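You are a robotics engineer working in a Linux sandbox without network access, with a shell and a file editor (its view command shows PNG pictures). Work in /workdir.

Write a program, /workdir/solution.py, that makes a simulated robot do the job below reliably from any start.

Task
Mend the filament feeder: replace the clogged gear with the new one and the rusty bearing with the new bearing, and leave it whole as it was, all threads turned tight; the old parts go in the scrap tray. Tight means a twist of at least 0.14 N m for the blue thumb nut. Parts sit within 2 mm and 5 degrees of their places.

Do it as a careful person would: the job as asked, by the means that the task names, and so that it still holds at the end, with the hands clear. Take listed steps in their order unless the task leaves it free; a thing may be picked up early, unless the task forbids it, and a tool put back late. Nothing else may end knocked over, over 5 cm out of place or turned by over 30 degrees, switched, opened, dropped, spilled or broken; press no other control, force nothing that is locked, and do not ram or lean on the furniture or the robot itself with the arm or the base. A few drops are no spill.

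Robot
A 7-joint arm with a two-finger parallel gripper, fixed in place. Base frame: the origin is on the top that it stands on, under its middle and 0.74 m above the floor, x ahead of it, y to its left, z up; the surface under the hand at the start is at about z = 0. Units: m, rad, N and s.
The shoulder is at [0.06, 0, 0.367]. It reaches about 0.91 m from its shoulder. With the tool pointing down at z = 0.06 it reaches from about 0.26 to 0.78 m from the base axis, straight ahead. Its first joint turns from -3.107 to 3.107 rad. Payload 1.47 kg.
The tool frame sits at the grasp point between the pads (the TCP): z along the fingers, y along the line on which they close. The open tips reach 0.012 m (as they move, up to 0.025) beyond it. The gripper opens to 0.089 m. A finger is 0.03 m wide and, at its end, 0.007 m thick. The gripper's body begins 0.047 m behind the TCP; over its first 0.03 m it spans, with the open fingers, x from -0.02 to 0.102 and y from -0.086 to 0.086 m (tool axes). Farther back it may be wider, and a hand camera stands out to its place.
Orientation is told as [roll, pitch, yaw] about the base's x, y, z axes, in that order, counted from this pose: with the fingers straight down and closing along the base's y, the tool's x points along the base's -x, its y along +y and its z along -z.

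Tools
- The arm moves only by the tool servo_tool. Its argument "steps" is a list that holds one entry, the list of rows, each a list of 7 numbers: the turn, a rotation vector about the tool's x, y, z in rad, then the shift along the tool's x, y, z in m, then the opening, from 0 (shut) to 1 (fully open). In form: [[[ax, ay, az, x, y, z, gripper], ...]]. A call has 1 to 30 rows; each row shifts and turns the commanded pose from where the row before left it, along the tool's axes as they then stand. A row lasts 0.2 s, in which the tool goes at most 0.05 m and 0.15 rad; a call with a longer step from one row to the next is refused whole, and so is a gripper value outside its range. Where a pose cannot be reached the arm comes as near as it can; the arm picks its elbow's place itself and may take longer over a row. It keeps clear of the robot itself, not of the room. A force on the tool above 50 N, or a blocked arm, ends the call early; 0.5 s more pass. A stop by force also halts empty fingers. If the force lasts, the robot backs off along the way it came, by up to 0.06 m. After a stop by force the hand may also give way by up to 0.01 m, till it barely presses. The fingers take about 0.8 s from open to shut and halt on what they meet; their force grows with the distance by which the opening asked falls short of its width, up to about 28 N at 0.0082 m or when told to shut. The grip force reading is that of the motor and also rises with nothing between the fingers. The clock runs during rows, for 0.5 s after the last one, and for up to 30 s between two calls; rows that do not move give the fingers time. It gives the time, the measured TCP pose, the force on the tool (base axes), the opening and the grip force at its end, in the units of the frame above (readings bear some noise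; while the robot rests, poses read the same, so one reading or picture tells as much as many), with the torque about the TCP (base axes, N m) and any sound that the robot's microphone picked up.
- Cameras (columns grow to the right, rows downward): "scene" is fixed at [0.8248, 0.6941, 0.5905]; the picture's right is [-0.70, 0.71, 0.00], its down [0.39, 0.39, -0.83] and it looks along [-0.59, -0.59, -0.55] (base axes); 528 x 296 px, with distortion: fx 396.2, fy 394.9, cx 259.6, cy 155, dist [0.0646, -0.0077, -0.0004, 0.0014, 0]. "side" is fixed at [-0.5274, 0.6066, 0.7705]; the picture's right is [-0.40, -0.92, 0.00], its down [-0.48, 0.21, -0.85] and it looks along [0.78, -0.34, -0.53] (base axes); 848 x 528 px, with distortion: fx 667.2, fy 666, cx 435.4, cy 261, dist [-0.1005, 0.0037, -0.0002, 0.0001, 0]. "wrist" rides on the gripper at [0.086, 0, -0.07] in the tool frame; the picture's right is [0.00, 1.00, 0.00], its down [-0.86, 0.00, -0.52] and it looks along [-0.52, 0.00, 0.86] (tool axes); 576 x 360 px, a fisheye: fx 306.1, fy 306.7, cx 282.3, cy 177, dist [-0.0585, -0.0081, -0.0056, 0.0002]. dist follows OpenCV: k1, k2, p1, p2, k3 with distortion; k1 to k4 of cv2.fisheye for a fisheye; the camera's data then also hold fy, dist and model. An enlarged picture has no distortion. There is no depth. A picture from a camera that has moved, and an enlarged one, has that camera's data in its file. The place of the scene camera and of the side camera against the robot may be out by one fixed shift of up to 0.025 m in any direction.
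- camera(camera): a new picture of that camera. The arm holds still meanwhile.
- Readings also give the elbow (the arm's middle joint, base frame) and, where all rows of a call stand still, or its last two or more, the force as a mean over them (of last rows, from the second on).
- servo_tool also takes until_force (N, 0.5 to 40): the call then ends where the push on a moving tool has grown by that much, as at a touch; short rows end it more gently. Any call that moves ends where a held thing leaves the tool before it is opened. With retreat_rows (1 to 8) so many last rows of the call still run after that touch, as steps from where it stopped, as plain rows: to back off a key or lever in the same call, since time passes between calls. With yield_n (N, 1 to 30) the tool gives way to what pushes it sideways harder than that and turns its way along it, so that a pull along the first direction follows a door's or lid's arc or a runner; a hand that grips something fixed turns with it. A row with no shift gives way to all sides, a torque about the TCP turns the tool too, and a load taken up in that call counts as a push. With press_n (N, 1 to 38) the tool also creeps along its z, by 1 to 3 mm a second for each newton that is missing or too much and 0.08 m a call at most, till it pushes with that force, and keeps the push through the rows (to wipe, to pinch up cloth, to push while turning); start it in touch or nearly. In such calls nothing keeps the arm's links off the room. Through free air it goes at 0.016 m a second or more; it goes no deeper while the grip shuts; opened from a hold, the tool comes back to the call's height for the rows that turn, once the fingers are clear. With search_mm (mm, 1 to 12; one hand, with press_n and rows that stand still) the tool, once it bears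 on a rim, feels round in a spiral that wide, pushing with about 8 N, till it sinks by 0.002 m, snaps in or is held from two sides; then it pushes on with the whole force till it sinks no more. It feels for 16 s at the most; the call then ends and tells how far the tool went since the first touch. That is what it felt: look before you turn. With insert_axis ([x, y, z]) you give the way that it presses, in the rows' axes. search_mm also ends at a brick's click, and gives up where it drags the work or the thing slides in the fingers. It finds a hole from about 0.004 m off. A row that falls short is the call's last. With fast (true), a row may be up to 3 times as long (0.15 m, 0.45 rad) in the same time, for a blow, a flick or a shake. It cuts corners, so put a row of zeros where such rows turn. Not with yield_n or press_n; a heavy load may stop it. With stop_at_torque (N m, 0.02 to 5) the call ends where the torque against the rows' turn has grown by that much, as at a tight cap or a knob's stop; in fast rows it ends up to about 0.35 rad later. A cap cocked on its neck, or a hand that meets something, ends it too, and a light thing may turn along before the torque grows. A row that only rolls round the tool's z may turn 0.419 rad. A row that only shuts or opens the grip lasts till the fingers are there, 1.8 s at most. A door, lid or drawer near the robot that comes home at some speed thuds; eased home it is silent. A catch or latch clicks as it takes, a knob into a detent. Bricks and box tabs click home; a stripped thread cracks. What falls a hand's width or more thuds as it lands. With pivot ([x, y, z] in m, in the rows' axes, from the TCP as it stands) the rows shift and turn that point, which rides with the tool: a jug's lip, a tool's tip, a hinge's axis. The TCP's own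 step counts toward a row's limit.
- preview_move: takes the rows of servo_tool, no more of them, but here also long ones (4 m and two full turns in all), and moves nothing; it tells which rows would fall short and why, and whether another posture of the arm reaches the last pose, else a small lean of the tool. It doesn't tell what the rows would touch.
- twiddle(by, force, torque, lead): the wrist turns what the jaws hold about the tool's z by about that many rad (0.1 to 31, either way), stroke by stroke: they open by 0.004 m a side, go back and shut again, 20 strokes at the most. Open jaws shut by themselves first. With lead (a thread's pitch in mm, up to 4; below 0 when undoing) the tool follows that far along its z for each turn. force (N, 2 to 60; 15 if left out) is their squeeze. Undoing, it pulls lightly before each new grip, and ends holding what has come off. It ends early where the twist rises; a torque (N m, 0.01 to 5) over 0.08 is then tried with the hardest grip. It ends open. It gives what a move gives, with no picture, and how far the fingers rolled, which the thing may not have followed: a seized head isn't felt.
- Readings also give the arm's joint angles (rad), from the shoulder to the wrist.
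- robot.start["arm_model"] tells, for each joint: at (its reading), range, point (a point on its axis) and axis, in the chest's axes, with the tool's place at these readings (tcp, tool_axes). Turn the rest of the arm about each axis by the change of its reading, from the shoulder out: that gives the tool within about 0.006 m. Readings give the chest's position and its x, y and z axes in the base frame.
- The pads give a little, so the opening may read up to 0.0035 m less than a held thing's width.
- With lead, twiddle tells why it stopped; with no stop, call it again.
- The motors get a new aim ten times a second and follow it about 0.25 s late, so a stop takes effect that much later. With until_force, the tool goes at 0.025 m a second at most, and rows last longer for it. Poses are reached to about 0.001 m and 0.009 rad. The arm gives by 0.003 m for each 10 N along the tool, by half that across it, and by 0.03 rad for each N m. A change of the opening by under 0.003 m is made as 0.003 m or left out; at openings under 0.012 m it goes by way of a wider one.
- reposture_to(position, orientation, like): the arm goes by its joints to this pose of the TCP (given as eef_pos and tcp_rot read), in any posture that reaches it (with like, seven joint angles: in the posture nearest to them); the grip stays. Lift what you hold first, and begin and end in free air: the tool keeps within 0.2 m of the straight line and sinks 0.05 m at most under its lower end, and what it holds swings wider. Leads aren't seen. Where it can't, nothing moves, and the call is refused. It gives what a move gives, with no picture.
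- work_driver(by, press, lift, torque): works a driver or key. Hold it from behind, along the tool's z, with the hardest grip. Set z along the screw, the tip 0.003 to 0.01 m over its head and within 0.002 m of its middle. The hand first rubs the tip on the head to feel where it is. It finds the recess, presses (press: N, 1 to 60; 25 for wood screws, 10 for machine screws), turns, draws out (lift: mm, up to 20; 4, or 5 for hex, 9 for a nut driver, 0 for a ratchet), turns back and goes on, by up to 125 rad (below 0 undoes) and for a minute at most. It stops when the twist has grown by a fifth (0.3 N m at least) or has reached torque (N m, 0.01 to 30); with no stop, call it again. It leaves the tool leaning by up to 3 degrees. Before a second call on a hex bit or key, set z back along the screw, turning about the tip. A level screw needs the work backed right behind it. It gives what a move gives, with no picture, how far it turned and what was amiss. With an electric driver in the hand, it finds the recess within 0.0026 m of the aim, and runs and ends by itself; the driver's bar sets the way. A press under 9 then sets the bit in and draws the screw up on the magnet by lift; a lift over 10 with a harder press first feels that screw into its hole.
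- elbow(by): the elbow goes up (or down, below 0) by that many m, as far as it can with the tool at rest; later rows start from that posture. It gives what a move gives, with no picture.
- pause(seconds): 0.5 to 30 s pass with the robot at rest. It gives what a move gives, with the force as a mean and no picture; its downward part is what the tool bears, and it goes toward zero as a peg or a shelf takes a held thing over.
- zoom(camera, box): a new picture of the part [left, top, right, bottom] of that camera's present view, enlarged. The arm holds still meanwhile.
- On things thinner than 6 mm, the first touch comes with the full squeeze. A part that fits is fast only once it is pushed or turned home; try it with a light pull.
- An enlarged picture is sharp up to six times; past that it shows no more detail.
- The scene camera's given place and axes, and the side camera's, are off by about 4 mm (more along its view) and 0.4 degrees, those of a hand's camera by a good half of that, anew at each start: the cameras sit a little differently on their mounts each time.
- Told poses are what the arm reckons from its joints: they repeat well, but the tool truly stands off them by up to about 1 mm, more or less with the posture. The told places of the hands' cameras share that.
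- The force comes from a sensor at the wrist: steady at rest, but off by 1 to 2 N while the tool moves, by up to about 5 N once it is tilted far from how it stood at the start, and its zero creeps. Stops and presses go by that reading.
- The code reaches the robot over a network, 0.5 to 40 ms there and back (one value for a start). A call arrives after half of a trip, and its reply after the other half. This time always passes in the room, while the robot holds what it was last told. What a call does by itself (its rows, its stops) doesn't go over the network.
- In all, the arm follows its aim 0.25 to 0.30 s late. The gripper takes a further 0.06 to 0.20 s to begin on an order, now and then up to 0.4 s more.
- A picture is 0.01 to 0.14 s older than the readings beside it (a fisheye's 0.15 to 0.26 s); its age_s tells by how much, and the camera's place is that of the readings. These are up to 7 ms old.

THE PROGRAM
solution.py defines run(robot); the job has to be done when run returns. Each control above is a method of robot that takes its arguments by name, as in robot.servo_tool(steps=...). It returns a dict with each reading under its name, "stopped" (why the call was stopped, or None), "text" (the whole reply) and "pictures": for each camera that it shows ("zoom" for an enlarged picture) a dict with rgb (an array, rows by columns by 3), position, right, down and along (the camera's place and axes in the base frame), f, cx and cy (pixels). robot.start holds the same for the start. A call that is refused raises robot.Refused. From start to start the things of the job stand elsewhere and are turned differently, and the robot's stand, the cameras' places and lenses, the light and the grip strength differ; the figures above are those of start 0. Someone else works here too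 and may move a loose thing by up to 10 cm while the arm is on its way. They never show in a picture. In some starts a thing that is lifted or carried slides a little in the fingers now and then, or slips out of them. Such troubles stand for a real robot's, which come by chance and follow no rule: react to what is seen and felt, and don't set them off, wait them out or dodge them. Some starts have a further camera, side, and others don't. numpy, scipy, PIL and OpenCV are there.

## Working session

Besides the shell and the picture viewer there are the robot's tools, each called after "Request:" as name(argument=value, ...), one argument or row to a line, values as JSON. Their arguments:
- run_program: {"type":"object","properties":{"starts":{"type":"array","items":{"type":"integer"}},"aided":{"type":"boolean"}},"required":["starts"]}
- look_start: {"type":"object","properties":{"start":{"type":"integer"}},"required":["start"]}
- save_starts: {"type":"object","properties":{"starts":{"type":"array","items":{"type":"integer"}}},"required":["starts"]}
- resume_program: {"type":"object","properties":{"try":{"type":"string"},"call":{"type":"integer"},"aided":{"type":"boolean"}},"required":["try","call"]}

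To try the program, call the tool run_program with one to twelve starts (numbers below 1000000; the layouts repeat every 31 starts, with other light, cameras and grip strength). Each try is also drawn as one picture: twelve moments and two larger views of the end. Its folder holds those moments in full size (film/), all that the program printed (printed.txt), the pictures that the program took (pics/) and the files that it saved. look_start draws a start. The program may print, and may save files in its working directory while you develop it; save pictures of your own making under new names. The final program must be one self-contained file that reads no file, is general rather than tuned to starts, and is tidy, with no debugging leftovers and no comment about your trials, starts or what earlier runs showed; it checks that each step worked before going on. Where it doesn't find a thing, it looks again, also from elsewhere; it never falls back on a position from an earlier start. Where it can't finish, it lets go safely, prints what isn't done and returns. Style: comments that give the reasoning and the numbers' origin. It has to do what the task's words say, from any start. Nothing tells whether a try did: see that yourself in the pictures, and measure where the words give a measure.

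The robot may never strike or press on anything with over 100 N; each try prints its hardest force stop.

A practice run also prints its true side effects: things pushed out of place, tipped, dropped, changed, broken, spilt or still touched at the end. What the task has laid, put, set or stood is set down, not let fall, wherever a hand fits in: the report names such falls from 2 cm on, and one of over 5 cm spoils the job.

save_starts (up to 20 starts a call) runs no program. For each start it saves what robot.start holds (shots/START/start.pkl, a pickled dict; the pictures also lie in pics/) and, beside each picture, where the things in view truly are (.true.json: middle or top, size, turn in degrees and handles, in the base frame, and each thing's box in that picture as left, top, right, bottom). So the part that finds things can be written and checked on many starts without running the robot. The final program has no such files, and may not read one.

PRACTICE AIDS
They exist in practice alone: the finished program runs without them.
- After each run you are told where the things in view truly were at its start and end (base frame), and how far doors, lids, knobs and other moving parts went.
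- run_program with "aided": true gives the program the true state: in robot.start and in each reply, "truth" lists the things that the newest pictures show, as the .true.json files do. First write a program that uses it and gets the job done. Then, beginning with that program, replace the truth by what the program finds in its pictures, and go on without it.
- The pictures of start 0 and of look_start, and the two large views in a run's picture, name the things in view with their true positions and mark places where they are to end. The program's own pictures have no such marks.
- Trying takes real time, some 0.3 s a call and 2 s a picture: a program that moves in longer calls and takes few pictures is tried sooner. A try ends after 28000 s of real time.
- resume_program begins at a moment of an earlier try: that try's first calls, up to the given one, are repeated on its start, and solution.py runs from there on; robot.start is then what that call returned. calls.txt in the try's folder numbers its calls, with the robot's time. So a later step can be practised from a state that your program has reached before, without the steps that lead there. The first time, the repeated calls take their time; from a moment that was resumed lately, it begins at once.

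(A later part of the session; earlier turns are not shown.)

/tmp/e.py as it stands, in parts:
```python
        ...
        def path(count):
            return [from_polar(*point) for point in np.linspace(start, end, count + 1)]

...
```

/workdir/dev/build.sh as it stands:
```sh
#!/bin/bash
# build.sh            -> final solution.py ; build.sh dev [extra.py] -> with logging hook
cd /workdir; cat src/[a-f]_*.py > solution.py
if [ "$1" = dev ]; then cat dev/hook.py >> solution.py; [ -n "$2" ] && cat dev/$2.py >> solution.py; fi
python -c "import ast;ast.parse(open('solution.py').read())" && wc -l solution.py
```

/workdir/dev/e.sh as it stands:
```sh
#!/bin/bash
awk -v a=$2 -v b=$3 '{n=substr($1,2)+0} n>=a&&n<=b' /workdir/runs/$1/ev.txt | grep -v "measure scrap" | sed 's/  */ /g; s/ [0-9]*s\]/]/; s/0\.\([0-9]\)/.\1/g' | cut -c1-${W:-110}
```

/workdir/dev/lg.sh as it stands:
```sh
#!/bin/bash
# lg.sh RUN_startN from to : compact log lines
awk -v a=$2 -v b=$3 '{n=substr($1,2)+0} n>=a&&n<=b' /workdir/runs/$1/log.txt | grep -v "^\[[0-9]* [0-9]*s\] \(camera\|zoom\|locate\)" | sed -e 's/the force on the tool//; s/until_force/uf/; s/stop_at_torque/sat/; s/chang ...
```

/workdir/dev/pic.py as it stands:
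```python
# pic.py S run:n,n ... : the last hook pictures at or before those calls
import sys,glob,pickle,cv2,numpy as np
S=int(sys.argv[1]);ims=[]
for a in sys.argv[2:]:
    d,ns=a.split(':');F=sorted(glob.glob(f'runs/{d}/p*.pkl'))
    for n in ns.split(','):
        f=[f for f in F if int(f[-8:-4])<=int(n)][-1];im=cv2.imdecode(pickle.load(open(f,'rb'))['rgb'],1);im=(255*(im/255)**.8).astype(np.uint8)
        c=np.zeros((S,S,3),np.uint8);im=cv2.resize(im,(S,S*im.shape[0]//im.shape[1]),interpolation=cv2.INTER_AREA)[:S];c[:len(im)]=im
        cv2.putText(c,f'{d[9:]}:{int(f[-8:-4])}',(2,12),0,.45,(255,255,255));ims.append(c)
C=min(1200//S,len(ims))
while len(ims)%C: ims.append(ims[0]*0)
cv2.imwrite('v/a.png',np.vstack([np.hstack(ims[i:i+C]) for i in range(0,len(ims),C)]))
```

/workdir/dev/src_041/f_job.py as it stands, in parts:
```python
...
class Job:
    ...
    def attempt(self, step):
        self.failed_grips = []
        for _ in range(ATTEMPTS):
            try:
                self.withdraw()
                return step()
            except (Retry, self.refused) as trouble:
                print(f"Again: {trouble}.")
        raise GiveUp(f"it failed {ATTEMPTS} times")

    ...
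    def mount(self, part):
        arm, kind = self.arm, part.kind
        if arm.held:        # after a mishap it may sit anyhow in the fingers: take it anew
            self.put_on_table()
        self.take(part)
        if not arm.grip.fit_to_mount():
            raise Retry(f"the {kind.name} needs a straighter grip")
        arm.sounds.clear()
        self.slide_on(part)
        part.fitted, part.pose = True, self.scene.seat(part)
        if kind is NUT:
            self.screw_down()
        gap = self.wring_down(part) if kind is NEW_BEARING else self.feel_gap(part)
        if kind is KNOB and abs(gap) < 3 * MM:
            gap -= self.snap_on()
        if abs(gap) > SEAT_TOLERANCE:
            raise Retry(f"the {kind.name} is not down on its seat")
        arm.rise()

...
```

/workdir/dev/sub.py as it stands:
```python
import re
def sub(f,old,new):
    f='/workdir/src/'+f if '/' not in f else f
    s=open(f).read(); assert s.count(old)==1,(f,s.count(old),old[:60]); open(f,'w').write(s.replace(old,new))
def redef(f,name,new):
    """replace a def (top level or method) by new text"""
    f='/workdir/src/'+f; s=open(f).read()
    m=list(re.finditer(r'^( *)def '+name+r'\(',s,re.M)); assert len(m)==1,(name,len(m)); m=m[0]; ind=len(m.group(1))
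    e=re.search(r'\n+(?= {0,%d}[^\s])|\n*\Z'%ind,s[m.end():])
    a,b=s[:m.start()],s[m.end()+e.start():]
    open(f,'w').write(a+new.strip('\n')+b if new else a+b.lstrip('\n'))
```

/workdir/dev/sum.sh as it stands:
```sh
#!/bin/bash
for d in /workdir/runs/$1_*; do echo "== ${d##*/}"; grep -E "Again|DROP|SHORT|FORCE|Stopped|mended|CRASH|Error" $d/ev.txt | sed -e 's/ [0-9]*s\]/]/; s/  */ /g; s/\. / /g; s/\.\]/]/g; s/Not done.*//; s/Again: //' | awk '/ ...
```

```bash
cd /workdir; dev/lg.sh 041_start154 398 424 | cut -c1-150
```

```text
[398] lower<pick_up 2  p=[.2805,.2453,.0605] r=[.0,.002,-2.3] F=[-.6,.0,.1] o=.05 Mz=.0 e=128,-18  
[399] lower<pick_up 2  p=[.2799,.2443,.0617] r=[.002,.002,-2.3] F=[-.6,.3,.2] o=.05 Mz=-.01 e=127,-18  
[400] lower<pick_up 2  p=[.2805,.2452,.0605] r=[.0,.002,-2.3] F=[-.6,.2,.2] o=.05 Mz=.0 e=128,-18  
[401] lower<pick_up 2  p=[.2805,.2452,.0606] r=[.0,.002,-2.3] F=[-.8,.1,.0] o=.05 Mz=.0 e=128,-18  
[403] move<lower<pick_up 18 {'uf': 5} p=[.2804,.2449,.0258] r=[.0,.002,-2.3] F=[-.6,.2,.2] o=.05 Mz=.0 e=167,-14  
[404] rest<lower<pick_up 1  p=[.2801,.2447,.0258] r=[.0,.002,-2.3] F=[-.6,.1,.3] o=.05 Mz=.0 e=167,-14  
[405] rest<shut_on<pick_up 1  p=[.2801,.2447,.0257] r=[.0,.002,-2.3] F=[-.5,.1,.1] o=.0 Mz=-.01 e=167,-14  
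[406] shut_on<pick_up 3  p=[.2801,.2447,.0257] r=[.0,.002,-2.3] F=[-.6,.1,.3] o=.0 Mz=.0 e=167,-14  
[406] Again: the fingers missed the cover.
[407] rest<open<withdraw 1  p=[.2801,.2447,.0257] r=[.0,.002,-2.3] F=[-.3,.2,.2] o=.008 Mz=.0 e=167,-14  
[408] move<rise<withdraw 6  p=[.2795,.2457,.1451] r=[.002,.004,-2.3] F=[.1,.0,.1] o=.008 Mz=-.01 e=30,8  
[409] rest<open<go 1  p=[.2802,.2452,.145] r=[.002,.002,-2.3] F=[-.3,.0,.0] o=.0887 Mz=.0 e=30,7  
[410] travel<go<measure 7  p=[.2801,.2453,.1449] r=[.002,.002,-1.705] F=[-.6,-.1,.2] o=.0887 Mz=-.01 e=30,6  
[413] travel<go<measure 11  p=[.28,.2453,.1446] r=[.002,.004,-2.901] F=[-.2,.0,.2] o=.0887 Mz=-.01 e=31,8  
[415] measure cover [.28  .245 .005] NONE
[416] travel<go<round_about 11  p=[.2802,.2453,.1452] r=[.002,.003,-1.707] F=[-.2,.0,.3] o=.0887 Mz=-.01 e=30,6  
[418] travel<go<measure 5  p=[.3435,.2939,.1449] r=[.0,-.002,-1.736] F=[-.5,.1,.1] o=.0887 Mz=.0 e=93,-12  
[421] travel<go<measure 11  p=[.3433,.2937,.1444] r=[-.002,-.002,-2.936] F=[-.2,.1,.0] o=.0887 Mz=-.01 e=94,-6  
[423] measure cover [.343 .294 .005] tilt 0/0 err [-.9  .3 -.5]
[423] choose cover [ .4   .03 -0.   -0.   -.08] 36 50 .0s
[424] travel<pick_up 7  p=[.3409,.2861,.1445] r=[-.002,-.001,-2.267] F=[-.6,.3,.1] o=.0887 Mz=-.01 e=89,-9  
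```

View /workdir/runs/041_start154/film.png

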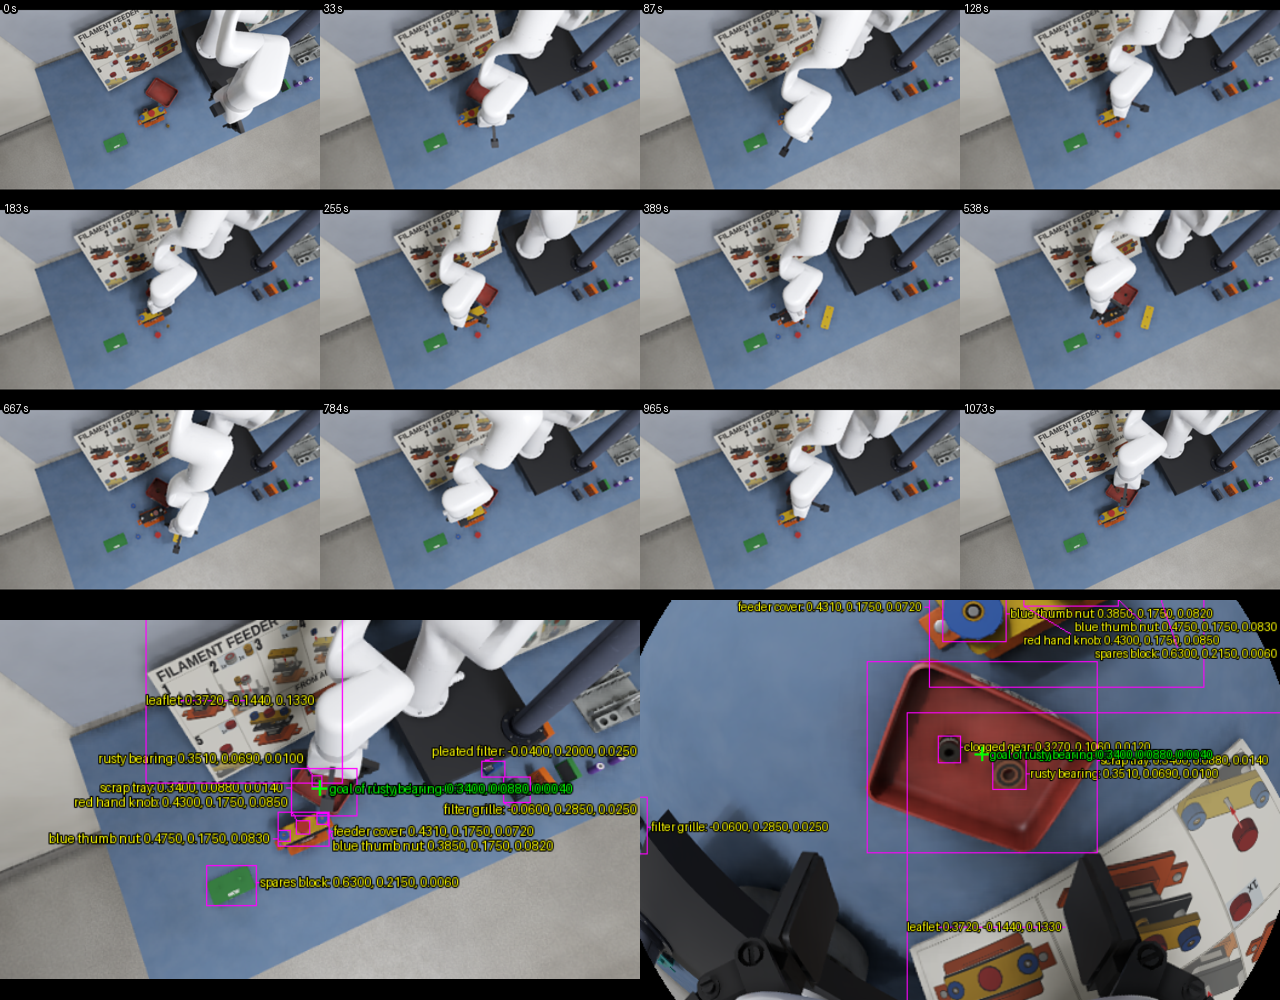

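```bash
cd /workdir
python - <<'E'
import sys;sys.path.insert(0,'dev')
from sub import *
sub('src/f_job.py',"""            except (Retry, self.refused) as trouble:
""","""            except (Retry, self.refused, ValueError) as trouble:    # the last: a fit broke down
""")
E
dev/build.sh dev drop
```

```text
1751 solution.py
```

Request:
run_program(
  starts=[8,15,17,19,22,23,16,14],
  aided=true,
)

```text
start 8: the program ran to its end; ended at 2078 s after 1370 calls; force stops 0; side effects: feeder idler old was dropped, not set down; picture: runs/042_start8/film.png
truly, at the start (base frame, m): new gear middle [0.368, -0.183, 0.008], turned -159.0 degrees; new bearing middle [0.285, -0.258, 0.006], turned 89.0 degrees; feeder cover middle [0.27, -0.125, 0.072], turned 0.0 degrees; blue thumb nut middle [0.225, -0.125, 0.082], turned 0.0 degrees; blue thumb nut middle [0.315, -0.125, 0.082], turned 0.0 degrees; red hand knob middle [0.27, -0.125, 0.085], turned 0.0 degrees; rusty bearing middle [0.29, -0.125, 0.057], turned 0.0 degrees; feeder scrap top [0.5, -0.095, 0.004], turned 0.0 degrees; scrap tray middle [0.5, -0.095, 0.014], turned 0.0 degrees; pleated filter middle [0.74, -0.15, 0.025], turned 2.0 degrees; filter grille middle [0.76, -0.235, 0.025], turned 3.0 degrees; carbon cartridge middle [0.825, -0.24, 0.025], turned 5.0 degrees; filter fan middle [0.82, -0.12, 0.025], turned -2.0 degrees; leaflet middle [0.37, 0.16, 0.133], turned 0.0 degrees
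truly, at the end (base frame, m): new gear middle [0.27, -0.125, 0.057], turned -132.0 degrees; new bearing middle [0.29, -0.125, 0.057], turned -113.0 degrees; feeder cover middle [0.271, -0.126, 0.071], turned 0.0 degrees; blue thumb nut middle [0.225, -0.125, 0.083], turned -155.0 degrees; blue thumb nut middle [0.315, -0.125, 0.082], turned 25.0 degrees; red hand knob middle [0.27, -0.125, 0.085], turned -11.0 degrees; clogged gear middle [0.525, -0.094, 0.011], turned 78.0 degrees; rusty bearing middle [0.48, -0.079, 0.01], turned -11.0 degrees; feeder scrap top [0.5, -0.093, 0.004], turned -1.0 degrees; scrap tray middle [0.5, -0.093, 0.014], turned -1.0 degrees; pleated filter middle [0.74, -0.15, 0.025], turned 2.0 degrees; filter grille middle [0.76, -0.235, 0.025], turned 3.0 degrees; filter fan middle [0.82, -0.12, 0.025], turned -2.0 degrees; leaflet middle [0.363, 0.201, 0.133], turned -3.0 degrees; carbon cartridge middle [0.825, -0.24, 0.025], turned 5.0 degrees; filter grille middle [0.855, -0.025, 0.025], turned 4.0 degrees

start 15: the program ran to its end; ended at 3253 s after 2639 calls; force stops 1, the hardest at 50 N; side effects: none; picture: runs/042_start15/film.png
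truly, at the start (base frame, m): new gear middle [0.297, -0.43, 0.008], turned -148.0 degrees; new bearing middle [0.357, -0.4, 0.006], turned -71.0 degrees; feeder cover middle [0.225, -0.43, 0.072], turned 90.0 degrees; blue thumb nut middle [0.225, -0.475, 0.082], turned 90.0 degrees; blue thumb nut middle [0.225, -0.385, 0.082], turned 90.0 degrees; red hand knob middle [0.225, -0.43, 0.085], turned 90.0 degrees; feeder scrap top [0.195, -0.2, 0.004], turned 90.0 degrees; leaflet middle [0.0, -0.502, 0.133], turned 87.0 degrees; scrap tray middle [0.195, -0.2, 0.014], turned 90.0 degrees
truly, at the end (base frame, m):

start 17: the program ran to its end; ended at 178 s after 156 calls; force stops 0; side effects: feeder wheel on the floor; picture: runs/042_start17/film.png
truly, at the start (base frame, m): new gear middle [0.277, 0.278, 0.008], turned -168.0 degrees; new bearing middle [0.4, 0.182, 0.006], turned 124.0 degrees; feeder cover middle [0.286, 0.18, 0.072], turned -135.0 degrees; blue thumb nut middle [0.318, 0.212, 0.082], turned -135.0 degrees; blue thumb nut middle [0.254, 0.149, 0.082], turned -135.0 degrees; red hand knob middle [0.286, 0.18, 0.085], turned -135.0 degrees; feeder scrap top [0.341, 0.106, 0.004], turned -137.0 degrees; leaflet middle [0.49, -0.015, 0.133], turned -127.0 degrees; scrap tray middle [0.341, 0.106, 0.014], turned -137.0 degrees
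truly, at the end (base frame, m): new gear middle [0.277, 0.278, 0.008], turned -168.0 degrees; new bearing middle [0.4, 0.182, 0.006], turned 124.0 degrees; feeder cover middle [0.286, 0.18, 0.072], turned -135.0 degrees; blue thumb nut middle [0.318, 0.212, 0.082], turned -135.0 degrees; blue thumb nut middle [0.254, 0.149, 0.082], turned -135.0 degrees; red hand knob middle [-0.16, -0.735, -0.726], turned -175.0 degrees; clogged gear middle [0.286, 0.18, 0.057], turned -135.0 degrees; feeder scrap top [0.341, 0.106, 0.004], turned -137.0 degrees; scrap tray middle [0.341, 0.106, 0.014], turned -137.0 degrees; leaflet middle [0.49, -0.015, 0.133], turned -127.0 degrees; spares block middle [0.399, 0.35, 0.006], turned -135.0 degrees

start 19: the program ran to its end; ended at 3231 s after 1924 calls; force stops 1, the hardest at 50 N; side effects: none; picture: runs/042_start19/film.png
truly, at the start (base frame, m): new gear middle [0.064, -0.267, 0.008], turned 120.0 degrees; new bearing middle [0.247, -0.293, 0.006], turned 50.0 degrees; feeder cover middle [0.32, -0.175, 0.072], turned 0.0 degrees; blue thumb nut middle [0.275, -0.175, 0.082], turned 0.0 degrees; blue thumb nut middle [0.365, -0.175, 0.082], turned 0.0 degrees; red hand knob middle [0.32, -0.175, 0.085], turned 0.0 degrees; feeder scrap top [0.46, -0.144, 0.004], turned 123.0 degrees; spares block middle [0.12, -0.215, 0.006], turned 0.0 degrees
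truly, at the end (base frame, m): new gear middle [0.32, -0.175, 0.057], turned -133.0 degrees; new bearing middle [0.34, -0.175, 0.057], turned 126.0 degrees; feeder cover middle [0.32, -0.175, 0.071], turned 0.0 degrees; blue thumb nut middle [0.365, -0.175, 0.082], turned -107.0 degrees; blue thumb nut middle [0.275, -0.175, 0.083], turned 104.0 degrees; red hand knob middle [0.32, -0.175, 0.085], turned -34.0 degrees; clogged gear middle [0.45, -0.123, 0.012], turned -43.0 degrees; rusty bearing middle [0.473, -0.162, 0.01], turned -108.0 degrees; feeder scrap top [0.461, -0.143, 0.004], turned 122.0 degrees; scrap tray middle [0.461, -0.143, 0.014], turned 122.0 degrees; leaflet middle [0.376, 0.086, 0.133], turned -7.0 degrees; spares block middle [0.12, -0.215, 0.006], turned 0.0 degrees; pleated filter middle [0.79, -0.2, 0.025], turned 2.0 degrees; filter grille middle [0.81, -0.285, 0.025], turned 3.0 degrees; filter fan middle [0.87, -0.17, 0.025], turned -2.0 degrees

start 22: the program ran to its end; ended at 2132 s after 1397 calls; force stops 1, the hardest at 61 N; side effects: feeder gear old was dropped, not set down; picture: runs/042_start22/film.png
truly, at the start (base frame, m): new gear middle [0.376, -0.334, 0.008], turned 30.0 degrees; new bearing middle [0.514, -0.358, 0.006], turned 33.0 degrees; feeder cover middle [0.18, -0.286, 0.072], turned 135.0 degrees; blue thumb nut middle [0.212, -0.318, 0.082], turned 135.0 degrees; blue thumb nut middle [0.149, -0.255, 0.082], turned 135.0 degrees; red hand knob middle [0.18, -0.286, 0.085], turned 135.0 degrees; feeder scrap top [0.051, -0.256, 0.004], turned -123.0 degrees
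truly, at the end (base frame, m):

start 23: the program ran to its end; ended at 2209 s after 1450 calls; force stops 0; side effects: feeder idler old was dropped, not set down; feeder gear old was dropped, not set down; picture: runs/042_start23/film.png
truly, at the start (base frame, m): new gear middle [0.676, 0.103, 0.008], turned -127.0 degrees; new bearing middle [0.189, 0.233, 0.006], turned -154.0 degrees; feeder cover middle [0.38, 0.175, 0.072], turned 180.0 degrees; blue thumb nut middle [0.425, 0.175, 0.082], turned 180.0 degrees; blue thumb nut middle [0.335, 0.175, 0.082], turned 180.0 degrees; red hand knob middle [0.38, 0.175, 0.085], turned 180.0 degrees; feeder scrap top [0.283, 0.26, 0.004], turned -97.0 degrees; leaflet middle [0.417, -0.079, 0.133], turned -163.0 degrees; spares block middle [0.58, 0.215, 0.006], turned 180.0 degrees; scrap tray middle [0.283, 0.26, 0.014], turned -97.0 degrees
truly, at the end (base frame, m): new gear middle [0.38, 0.175, 0.057], turned -139.0 degrees; new bearing middle [0.36, 0.175, 0.057], turned 23.0 degrees; feeder cover middle [0.38, 0.175, 0.071], turned 180.0 degrees; blue thumb nut middle [0.335, 0.175, 0.082], turned -86.0 degrees; blue thumb nut middle [0.425, 0.175, 0.083], turned -22.0 degrees; red hand knob middle [0.38, 0.175, 0.085], turned 163.0 degrees; clogged gear middle [0.306, 0.245, 0.011], turned -95.0 degrees; rusty bearing middle [0.284, 0.227, 0.01], turned -133.0 degrees; feeder scrap top [0.281, 0.259, 0.004], turned -96.0 degrees; scrap tray middle [0.281, 0.259, 0.014], turned -96.0 degrees; spares block middle [0.58, 0.215, 0.006], turned 180.0 degrees; leaflet middle [0.417, -0.079, 0.133], turned -163.0 degrees; pleated filter middle [-0.09, 0.2, 0.025], turned -178.0 degrees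; filter grille middle [-0.11, 0.285, 0.025], turned -177.0 degrees

start 16: the program ran to its end; ended at 1917 s after 1499 calls; force stops 0; side effects: feeder idler old was dropped, not set down; picture: runs/042_start16/film.png
truly, at the start (base frame, m): new gear middle [0.318, 0.172, 0.008], turned 175.0 degrees; new bearing middle [0.298, 0.109, 0.006], turned 160.0 degrees; feeder cover middle [0.175, 0.32, 0.072], turned 90.0 degrees; blue thumb nut middle [0.175, 0.275, 0.082], turned 90.0 degrees; blue thumb nut middle [0.175, 0.365, 0.082], turned 90.0 degrees; red hand knob middle [0.175, 0.32, 0.085], turned 90.0 degrees; feeder scrap top [0.145, 0.55, 0.004], turned 90.0 degrees; spares block middle [0.215, 0.12, 0.006], turned 90.0 degrees; scrap tray middle [0.145, 0.55, 0.014], turned 90.0 degrees
truly, at the end (base frame, m): new gear middle [0.175, 0.32, 0.057], turned -170.0 degrees; new bearing middle [0.175, 0.34, 0.057], turned -21.0 degrees; feeder cover middle [0.245, 0.331, 0.015], turned 98.0 degrees; blue thumb nut middle [0.233, 0.204, 0.007], turned 94.0 degrees; blue thumb nut middle [0.255, 0.39, 0.007], turned 100.0 degrees; red hand knob middle [0.266, 0.32, 0.007], turned 83.0 degrees; clogged gear middle [0.263, 0.352, 0.008], turned 140.0 degrees; rusty bearing middle [0.153, 0.501, 0.01], turned 82.0 degrees; feeder scrap top [0.145, 0.55, 0.004], turned 90.0 degrees; spares block middle [0.215, 0.12, 0.006], turned 90.0 degrees; scrap tray middle [0.145, 0.55, 0.014], turned 90.0 degrees; leaflet middle [-0.061, 0.462, 0.133], turned 92.0 degrees

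start 14: the program ran to its end; ended at 1510 s after 1006 calls; force stops 0; side effects: none; picture: runs/042_start14/film.png
truly, at the start (base frame, m): new gear middle [0.2, -0.584, 0.008], turned 117.0 degrees; new bearing middle [0.385, -0.351, 0.006], turned 174.0 degrees; feeder cover middle [0.225, -0.43, 0.072], turned 90.0 degrees; blue thumb nut middle [0.225, -0.475, 0.082], turned 90.0 degrees; blue thumb nut middle [0.225, -0.385, 0.082], turned 90.0 degrees; red hand knob middle [0.225, -0.43, 0.085], turned 90.0 degrees; feeder scrap top [0.195, -0.2, 0.004], turned 90.0 degrees; scrap tray middle [0.195, -0.2, 0.014], turned 90.0 degrees; leaflet middle [-0.038, -0.487, 0.133], turned 107.0 degrees
truly, at the end (base frame, m): new gear middle [0.225, -0.43, 0.057], turned 126.0 degrees; new bearing middle [0.225, -0.41, 0.057], turned 144.0 degrees; feeder cover middle [0.225, -0.43, 0.072], turned 90.0 degrees; blue thumb nut middle [0.225, -0.475, 0.083], turned -147.0 degrees; blue thumb nut middle [0.225, -0.385, 0.082], turned -63.0 degrees; red hand knob middle [0.225, -0.43, 0.085], turned 67.0 degrees; clogged gear middle [0.22, -0.187, 0.011], turned 86.0 degrees; rusty bearing middle [0.193, -0.22, 0.015], turned 32.0 degrees; feeder scrap top [0.195, -0.2, 0.004], turned 90.0 degrees; scrap tray middle [0.195, -0.2, 0.014], turned 90.0 degrees; pleated filter middle [0.25, 0.04, 0.025], turned 92.0 degrees; filter grille middle [0.335, 0.06, 0.025], turned 93.0 degrees; filter fan middle [0.22, 0.12, 0.025], turned 88.0 degrees; carbon cartridge middle [0.34, 0.125, 0.025], turned 95.0 degrees; leaflet middle [-0.038, -0.487, 0.133], turned 107.0 degrees; filter grille middle [0.125, 0.155, 0.025], turned 94.0 degrees
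```

```bash
cd /workdir; dev/sum.sh 042 | sed 's/ the / /g; s/ needs a straighter grip/ regrip/; s/hand \[[^]]*\] //' | cut -c1-95
```

```text
== 042_start14
[83] DROP hand knob -> [ -2 -86 7] tilt 0
[253] DROP thumb nut -> [-2 89 7] tilt 0 [-27 -62 11] tilt 90
[292] DROP thumb nut -> [-2 89 7] tilt 0 [ -54 -172 7] tilt 0
[366] DROP rusty bearing -> [88 1 11] tilt 90
[441] DROP clogged gear -> [138 -9 7] tilt 90
[477] fingers missed clogged gear.
[549] DROP new gear -> [-87 7 8] tilt 0
[570] new gear regrip.
[633] DROP new bearing -> [ 46 -94 6] tilt 0
[696] DROP cover -> [ 203 -140 5] tilt 0
[1006] The feeder is mended and old parts are in scrap tray.
== 042_start15
[76] DROP hand knob -> [-14 -10 90] tilt 90
[202] DROP thumb nut -> [-46 -1 82] tilt 0 [44 -1 82] tilt 0
[310] DROP thumb nut -> [-46 -1 82] tilt 0 [44 -1 82] tilt 0
[385] DROP rusty bearing -> [19 -1 57] tilt 0
[463] DROP clogged gear -> [-1 -1 57] tilt 0
[647] FORCE f2<travel<t2 stopped in row 7: force on tool passed its limit at 50 N (the readi
[647] hand has met something.
[922] new gear regrip.
[929] DROP new gear -> [ -1 -73 8] tilt 0
[943] something is in way of hand.
   x4
[1435] new gear does not go on its post.
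   x10
[2639] Stopped, as it failed 16 times 
== 042_start16
[84] DROP hand knob -> [ 2 -77 7] tilt 0
[177] DROP thumb nut -> [-68 -76 7] tilt 0 [45 -0 82] tilt 0
[322] DROP rusty bearing -> [181 22 10] tilt 0
[363] DROP clogged gear -> [31 -2 58] tilt 9
[557] new gear left fingers.
[581] new gear regrip.
[584] FORCE f2<travel<t2 stopped in row 29: arm was blocked (hand on something outside); com
[584] hand has met something.
[649] DROP new bearing -> [ -90 -128 6] tilt 180
[830] new bearing does not go on its post.
   x3
[1303] DROP cover -> [ 11 -70 15] tilt 39
[1328] hand has no room for cover.
   x15
[1499] Stopped, as it failed 16 times 
== 042_start17
[79] DROP hand knob -> [-880 -402 -726] tilt 90
[156] Stopped, as hand knob is nowhere to be seen 
== 042_start19
[267] DROP cover -> [ 156 -140 5] tilt 0
[285] FORCE f2<rest<shut_on stopped in row 1: force on tool passed its limit at 50 N (the readi
[285] hand has met something.
[340] DROP rusty bearing -> [ 22 -41 9] tilt 21
[430] DROP clogged gear -> [76 22 8] tilt 0
[460] hand has no room for clogged gear.
   x15
[950] DROP new gear -> [-256 -93 8] tilt 0
[1008] DROP new bearing -> [-62 -97 6] tilt 0
[1116] DROP thumb nut -> [-19 -78 7] tilt 0 [-90 -60 7] tilt 0
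[1266] thumb nut regrip.
[1271] thumb nut left fingers.
[1295] DROP thumb nut -> [ 96 -102 11] tilt 90 [-46 0 83] tilt 0
[1331] thumb nut regrip.
   x2
[1496] DROP hand knob -> [ 6 -101 7] tilt 0
[1586] hand has no room for clogged gear.
[1628] something is in way of hand.
   x2
[1792] hand has no room for clogged gear.
[1924] The feeder is mended and old parts are in scrap tray.
== 042_start22
[172] DROP thumb nut -> [-64 -95 7] tilt 180 [45 -0 82] tilt 0
[208] DROP thumb nut -> [-155 -85 122] tilt 150 [45 -0 82] tilt 0
[333] DROP cover -> [-21 140 5] tilt 0
[398] DROP rusty bearing -> [31 17 55] tilt 0
[590] DROP clogged gear -> [100 88 12] tilt 0
[620] DROP new gear -> [-184 8 7] tilt 90
[771] new gear regrip.
[888] DROP new bearing -> [-286 -186 6] tilt 0
[921] new bearing left fingers.
[972] FORCE f2<wiggle<wring_down stopped in row 5: force on tool passed its limit at 61 N (the 
[972] hand has met something.
[1092] thumb nut regrip.
[1397] The feeder is mended and old parts are in scrap tray.
== 042_start23
[95] DROP hand knob -> [ -10 -108 7] tilt 0
[325] DROP rusty bearing -> [ 95 -53 10] tilt 0
[351] DROP clogged gear -> [ 72 -71 11] tilt 90
[395] DROP new gear -> [-273 70 7] tilt 90
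[424] new gear regrip.
[504] DROP new bearing -> [128 -55 10] tilt 180
[524] something is in way of hand.
   x4
[762] new bearing regrip.
[835] cover is no longer where it was.
[868] DROP cover -> [-98 -85 5] tilt 0
[890] cover left fingers.
[946] DROP thumb nut -> [-109 56 7] tilt 0 [-45 -0 88] tilt 0
[1110] DROP thumb nut -> [-18 72 11] tilt 90 [-45 -0 83] tilt 0
[1150] thumb nut regrip.
   x4
[1450] The feeder is mended and old parts are in scrap tray.
== 042_start8
[80] DROP hand knob -> [98 59 7] tilt 0
[172] DROP thumb nut -> [-14 -40 11] tilt 155 [44 -0 82] tilt 0
[206] DROP thumb nut -> [ 81 -66 7] tilt 180 [44 -0 82] tilt 0
[356] DROP rusty bearing -> [209 46 10] tilt 0
[400] DROP clogged gear -> [-18 -49 7] tilt 90
[557] fingers missed clogged gear.
[601] something is in way of hand.
   x2
[939] DROP new gear -> [101 -54 8] tilt 0
[996] DROP new bearing -> [ 12 -60 6] tilt 0
[1107] thumb nut regrip.
[1370] The feeder is mended and old parts are in scrap tray.
```

```bash
cd /workdir && dev/e.sh 042_start15 463 950 | grep -v NONE | cut -c1-100 | head -50; dev/e.sh 042_start15 463 950 | grep -c NONE; dev/lg.sh 042_start15 644 649
```

```text
[463] DROP clogged gear hand [ 30. -5. 145.] -> [-1. -1. 57.] tilt 0
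[463] Again: the clogged gear left the fingers.
[567] measure clogged gear [ .287 -.435 .016] tilt 5/0 err [ 7.2 .4 -57.3]
[647] FORCE f2<travel<t2 stopped in row 7: the force on the tool passed its limit at 50 N (the readi
[647] Again: the hand has met something.
[905] measure new gear [ .296 -.429 .008] tilt 0/0 err [-.7 .9 -.5]
[905] choose new gear [.49 .03 .17 .2 .85] 14 28 14.1s
[922] Again: the new gear needs a straighter grip.
[924] choose new gear [.47 .03 .25 .07 .26] 14 24 .0s
[926] THUD f2<travel<t2
[929] DROP new gear hand [ 20. -78. 145.] -> [ -1. -73. 8.] tilt 0
[929] Again: the new gear left the fingers.
[937] measure new gear [ .303 -.416 .008] tilt 0/0 err [ 5.1 11.4 -.5]
[937] choose new gear [ .48 .03 -0. -0. 0. ] 14 28 .1s
[943] Again: something is in the way of the hand.
35
[644] f2<move<unfold 1  p=[-.1528,-.1537,.1545] r=[.01,-.016,1.227] F=[14.6,-5.3,-4.9] o=.0861 Mz=.1 e=-49,-68  
[645] unfold<travel<t2<go 0  p=[-.1532,-.1597,.1595] r=[.075,.04,.729] F=[26.5,-14.3,4.4] o=.0888 Mz=2.91 e=-60,1  
[646] f2<rest<unfold 1  p=[-.1533,-.1595,.1595] r=[.077,.04,.73] F=[26.1,-14.5,3.9] o=.0888 Mz=2.9 e=-60,1  
[647] FORCE f2<travel<t2 stopped in row 7:  passed its limit at 50 N (the readi
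[647] f2<travel<t2 16  p=[-.1524,-.1502,.1509] r=[.03,.016,1.287] F=[-.1,-.1,.9] o=.0888 Mz=.03 e=-54,-17   row 7:  passed its limit at 50 N (the 
[647] Again: the hand has met something.
[648] f2<travel<t2 27  p=[.2964,-.4279,.147] r=[.0,.005,-2.311] F=[-.3,.0,.6] o=.0888 Mz=.0 e=147,-36  
```

```bash
cd /workdir && dev/e.sh 042_start19 267 300; dev/lg.sh 042_start19 282 287; echo; dev/e.sh 042_start22 921 1010;  dev/lg.sh 042_start22 962 974
```

```text
[267] DROP cover hand [ 155. -140. 145.] -> [ 156. -140. 5.] tilt 0
[267] Again: the cover left the fingers.
[275] measure cover [ .476 -.315 .005] tilt 0/0 err [-.2 -.3 -.5]
[275] choose cover [ .52 .03 -0. -0. -.53] 36 50 .0s
[285] FORCE f2<rest<shut_on stopped in row 1: the force on the tool passed its limit at 50 N (the readi
[285] Again: the hand has met something.
[294] measure cover [ .476 -.316 .005] tilt 0/0 err [ .8 -.9 -.5]
[294] choose cover [ .52 .03 -0. -0. -.52] 36 50 .0s
[282] f2<rest<lower 1  p=[.4761,-.3169,.0261] r=[.002,-.003,3.018] F=[-.1,.0,-.6] o=.0495 Mz=-.01 e=233,11  
[283] f2<lower<pick_up 2  p=[.4761,-.3169,.0261] r=[.002,-.003,3.018] F=[-.1,-.1,-.7] o=.0495 Mz=-.01 e=233,11  
[284] f2<lower<pick_up 2  p=[.4757,-.3159,.026] r=[.002,-.001,3.018] F=[-.4,.0,-.6] o=.05 Mz=-.01 e=232,12  
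[285] FORCE f2<rest<shut_on stopped in row 1:  passed its limit at 50 N (the readi
[285] f2<rest<shut_on 1  p=[.4754,-.3159,.026] r=[.002,-.003,3.016] F=[-.6,-.3,.0] o=.036 Mz=.0 e=232,12   row 1:  passed its limit at 50 N (the 
[285] Again: the hand has met something.
[286] f2<rest<open 1  p=[.4755,-.3159,.0259] r=[.002,-.003,3.018] F=[-.2,-.3,-.7] o=.0435 Mz=-.01 e=232,12  
[287] f2<move<rise 6  p=[.4754,-.3156,.1451] r=[.002,-.003,3.016] F=[-.3,-.2,-.5] o=.0435 Mz=-.01 e=171,10  

[921] THUD f2<travel<t2
[921] Again: the new bearing left the fingers.
[929] measure new bearing [ .433 -.331 .006] tilt 0/0 err [-55.1 27.3 -.5]
[929] choose new bearing [ .52 .03 -0. -0. .01] 22 36 .1s
[960] gap new bearing 7.7
[972] FORCE f2<wiggle<wring_down stopped in row 5: the force on the tool passed its limit at 61 N (the readi
[972] Again: the hand has met something.
[975] choose new bearing [ .36 .04 0. -0. -0. ] 22 32 .0s
[993] measure new bearing [ .285 -.282 -0. ] tilt 0/179 err [117.3 -7.2 -56.5]
[993] choose new bearing [ .36 .03 -0. -0. .15] 22 36 .0s
[962] f2<travel<t2 3  p=[.1661,-.2734,.1448] r=[.0,.003,2.358] F=[.2,.2,.1] o=.0139 Mz=.01 e=-4,0  
[963] f2<rest<open 1  p=[.1661,-.2734,.1448] r=[.0,.003,2.358] F=[.1,.1,.3] o=.034 Mz=.0 e=-4,0  
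[964] f2<move<lower 15 {'uf': 5} p=[.1663,-.2735,.087] r=[.0,.005,2.358] F=[.0,.1,.2] o=.034 Mz=.01 e=74,0  
[965] f2<rest<lower 1  p=[.1661,-.2732,.087] r=[.0,.003,2.358] F=[.0,.2,.3] o=.034 Mz=.01 e=74,0  
[966] f2<lower<grip_on_post 2  p=[.1662,-.2733,.087] r=[.0,.003,2.358] F=[.1,.2,.3] o=.034 Mz=.02 e=74,0  
[967] f2<lower<grip_on_post 2  p=[.1662,-.2721,.0862] r=[.0,.003,2.358] F=[.2,.3,.5] o=.034 Mz=.0 e=76,0  
[968] f2<lower<grip_on_post 2  p=[.1663,-.2733,.0868] r=[.0,.005,2.358] F=[.2,-.1,.4] o=.034 Mz=.0 e=74,0  
[969] f2<lower<grip_on_post 2  p=[.1663,-.2732,.0868] r=[.0,.003,2.358] F=[.2,-.1,.4] o=.034 Mz=.0 e=74,0  
[970] f2<rest<shut_on 1  p=[.1665,-.2721,.0868] r=[.0,.003,2.356] F=[.0,.0,.2] o=.0221 Mz=-.03 e=74,0  
[971] f2<wiggle<wring_down 30  p=[.1681,-.2742,.0848] r=[.009,.002,2.365] F=[1.5,8.5,29.9] o=.0221 Mz=.18 e=78,1  
[972] FORCE f2<wiggle<wring_down stopped in row 5:  passed its limit at 61 N (the readi
[972] f2<wiggle<wring_down 30  p=[.1686,-.2742,.0848] r=[.014,-.003,2.428] F=[1.0,1.0,1.4] o=.0221 Mz=-.11 e=78,1   row 5:  passed its limit at 61 N (the 
[972] Again: the hand has met something.
[973] f2<move<rise 7  p=[.1685,-.2745,.1448] r=[.012,-.003,2.429] F=[.2,.3,.1] o=.0221 Mz=-.01 e=-2,-2  
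[974] f2<rest<put_on_table 1  p=[.1685,-.2745,.1446] r=[.012,-.003,2.429] F=[.0,.5,.0] o=.0221 Mz=-.01 e=-2,-2  
```

```bash
cd /workdir && for d in runs/04[012]_*; do echo -n "${d##*/0}: "; grep -E "wiggle<(wring|take_off)" $d/log.txt | sed -E 's/.*wiggle<(.).*p=\[[^,]*,[^,]*,0\.([0-9]{3})[0-9]*\].*F=\[[^,]*,[^,]*,(-?[0-9]*)\.[0-9]*\].*/\1\2:\3/; s/.*wiggle.*/?/' | tr '\n' ' ' | cut -c1-200; echo; done | grep -v '^$'; grep -E "^\[6(2[5-9]|3[0-9]|4[0-3]) " runs/042_start15/log.txt | grep -v "camera\|zoom" | cut -c1-150 | tail -12; python dev/pic.py 400 042_start15:636,639,642
```

```text
40_start25: t110:-9 t082:-6 t092:-0 w078:11 w075:0 
40_start26: t110:-8 t080:-9 t090:-6 w079:13 w075:4 
40_start29: t109:-10 t081:-9 t092:-0 w077:9 w074:3 
40_start4: ? t082:-6 t092:-0 w078:11 w075:2 
41_start129: t109:-8 t081:-5 t092:-0 w078:9 w076:3 
41_start133: t110:-9 t081:-9 t093:-0 w078:9 w075:2 
41_start134: ? t081:-5 t092:0 w077:9 w074:3 
41_start135: t110:-10 t081:-6 t092:-0 w080:11 w077:3 
41_start136: t110:-8 t082:-5 t092:0 w083:15 w079:2 
41_start137: t109:-10 t081:-6 t093:-0 w079:14 w075:5 
41_start142: t110:-9 t081:-5 t092:0 w078:14 w074:2 
41_start144: t110:-8 t082:-5 t092:-0 w078:12 w075:4 
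41_start145: t110:-9 t081:-8 t092:0 w077:15 w074:4 
41_start148: t109:-9 t082:-5 t092:0 w082:12 w078:2 
41_start152: t109:-9 t082:-5 t092:-0 w078:10 w074:3 
41_start154: t110:-8 t082:-6 t093:0 w080:12 w077:3 
42_start14: t109:-8 t081:-5 t092:-0 w079:13 w075:2 
42_start15: t109:-9 t081:-5 t092:0 
42_start16: t110:-8 t082:-6 t092:-0 w089:34 w088:33 w078:12 w075:0 
42_start17: t110:-10 
42_start19: t110:-9 t081:-10 t092:-0 w076:7 w074:2 
42_start22: t110:-11 t082:-6 t092:0 w084:33 w084:29 w084:29 ? w084:1 w084:41 w084:34 w077:9 w075:3 
42_start23: t110:-10 t082:-6 t092:0 w078:12 w075:3 
42_start8: t110:-9 t082:-15 t092:-0 w076:11 w074:3 
[626 925s] f2<travel<t2 12  p=[0.2321,-0.2649,0.1455] r=[0.0,0.002,-2.227] F=[-0.3,-0.1,0.9] o=0.0888 Mz=0.0 e=17,-31  
[629 926s] f2<move<unfold 1  p=[0.2321,-0.2652,0.1602] r=[0.0,0.0,-2.227] F=[-0.2,-0.1,0.8] o=0.0888 Mz=0.0 e=1,-43  
[630 929s] unfold<travel<t2<go 0  p=[0.2326,-0.2652,0.1597] r=[0.002,-0.002,2.147] F=[-0.1,-0.1,0.9] o=0.0888 Mz=0.0 e=1,-1  
[631 930s] f2<rest<unfold 1  p=[0.2325,-0.2652,0.1601] r=[0.002,0.0,2.148] F=[-0.1,0.1,1.0] o=0.0888 Mz=0.0 e=1,-1  
[632 932s] f2<travel<t2 7  p=[0.2327,-0.2657,0.1448] r=[0.001,-0.002,1.55] F=[-0.2,-0.2,0.9] o=0.0888 Mz=0.0 e=19,1  
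[634 932s] measure clogged gear [ 0.233 -0.265  0.008] NONE
[635 936s] f2<travel<t2 14  p=[0.3256,-0.1934,0.1445] r=[0.004,0.0,3.11] F=[-0.3,-0.2,0.9] o=0.0888 Mz=0.0 e=29,1  
[638 939s] f2<travel<t2 11  p=[0.3252,-0.1938,0.1452] r=[0.002,0.002,1.913] F=[-0.1,-0.2,0.8] o=0.0888 Mz=0.01 e=29,3  
[640 939s] measure clogged gear [ 0.326 -0.193  0.008] NONE
[641 945s] f2<travel<t2 23  p=[-0.1543,-0.1569,0.143] r=[0.04,-0.01,1.239] F=[16.8,-9.6,1.7] o=0.0872 Mz=0.41 e=-32,-56  
```

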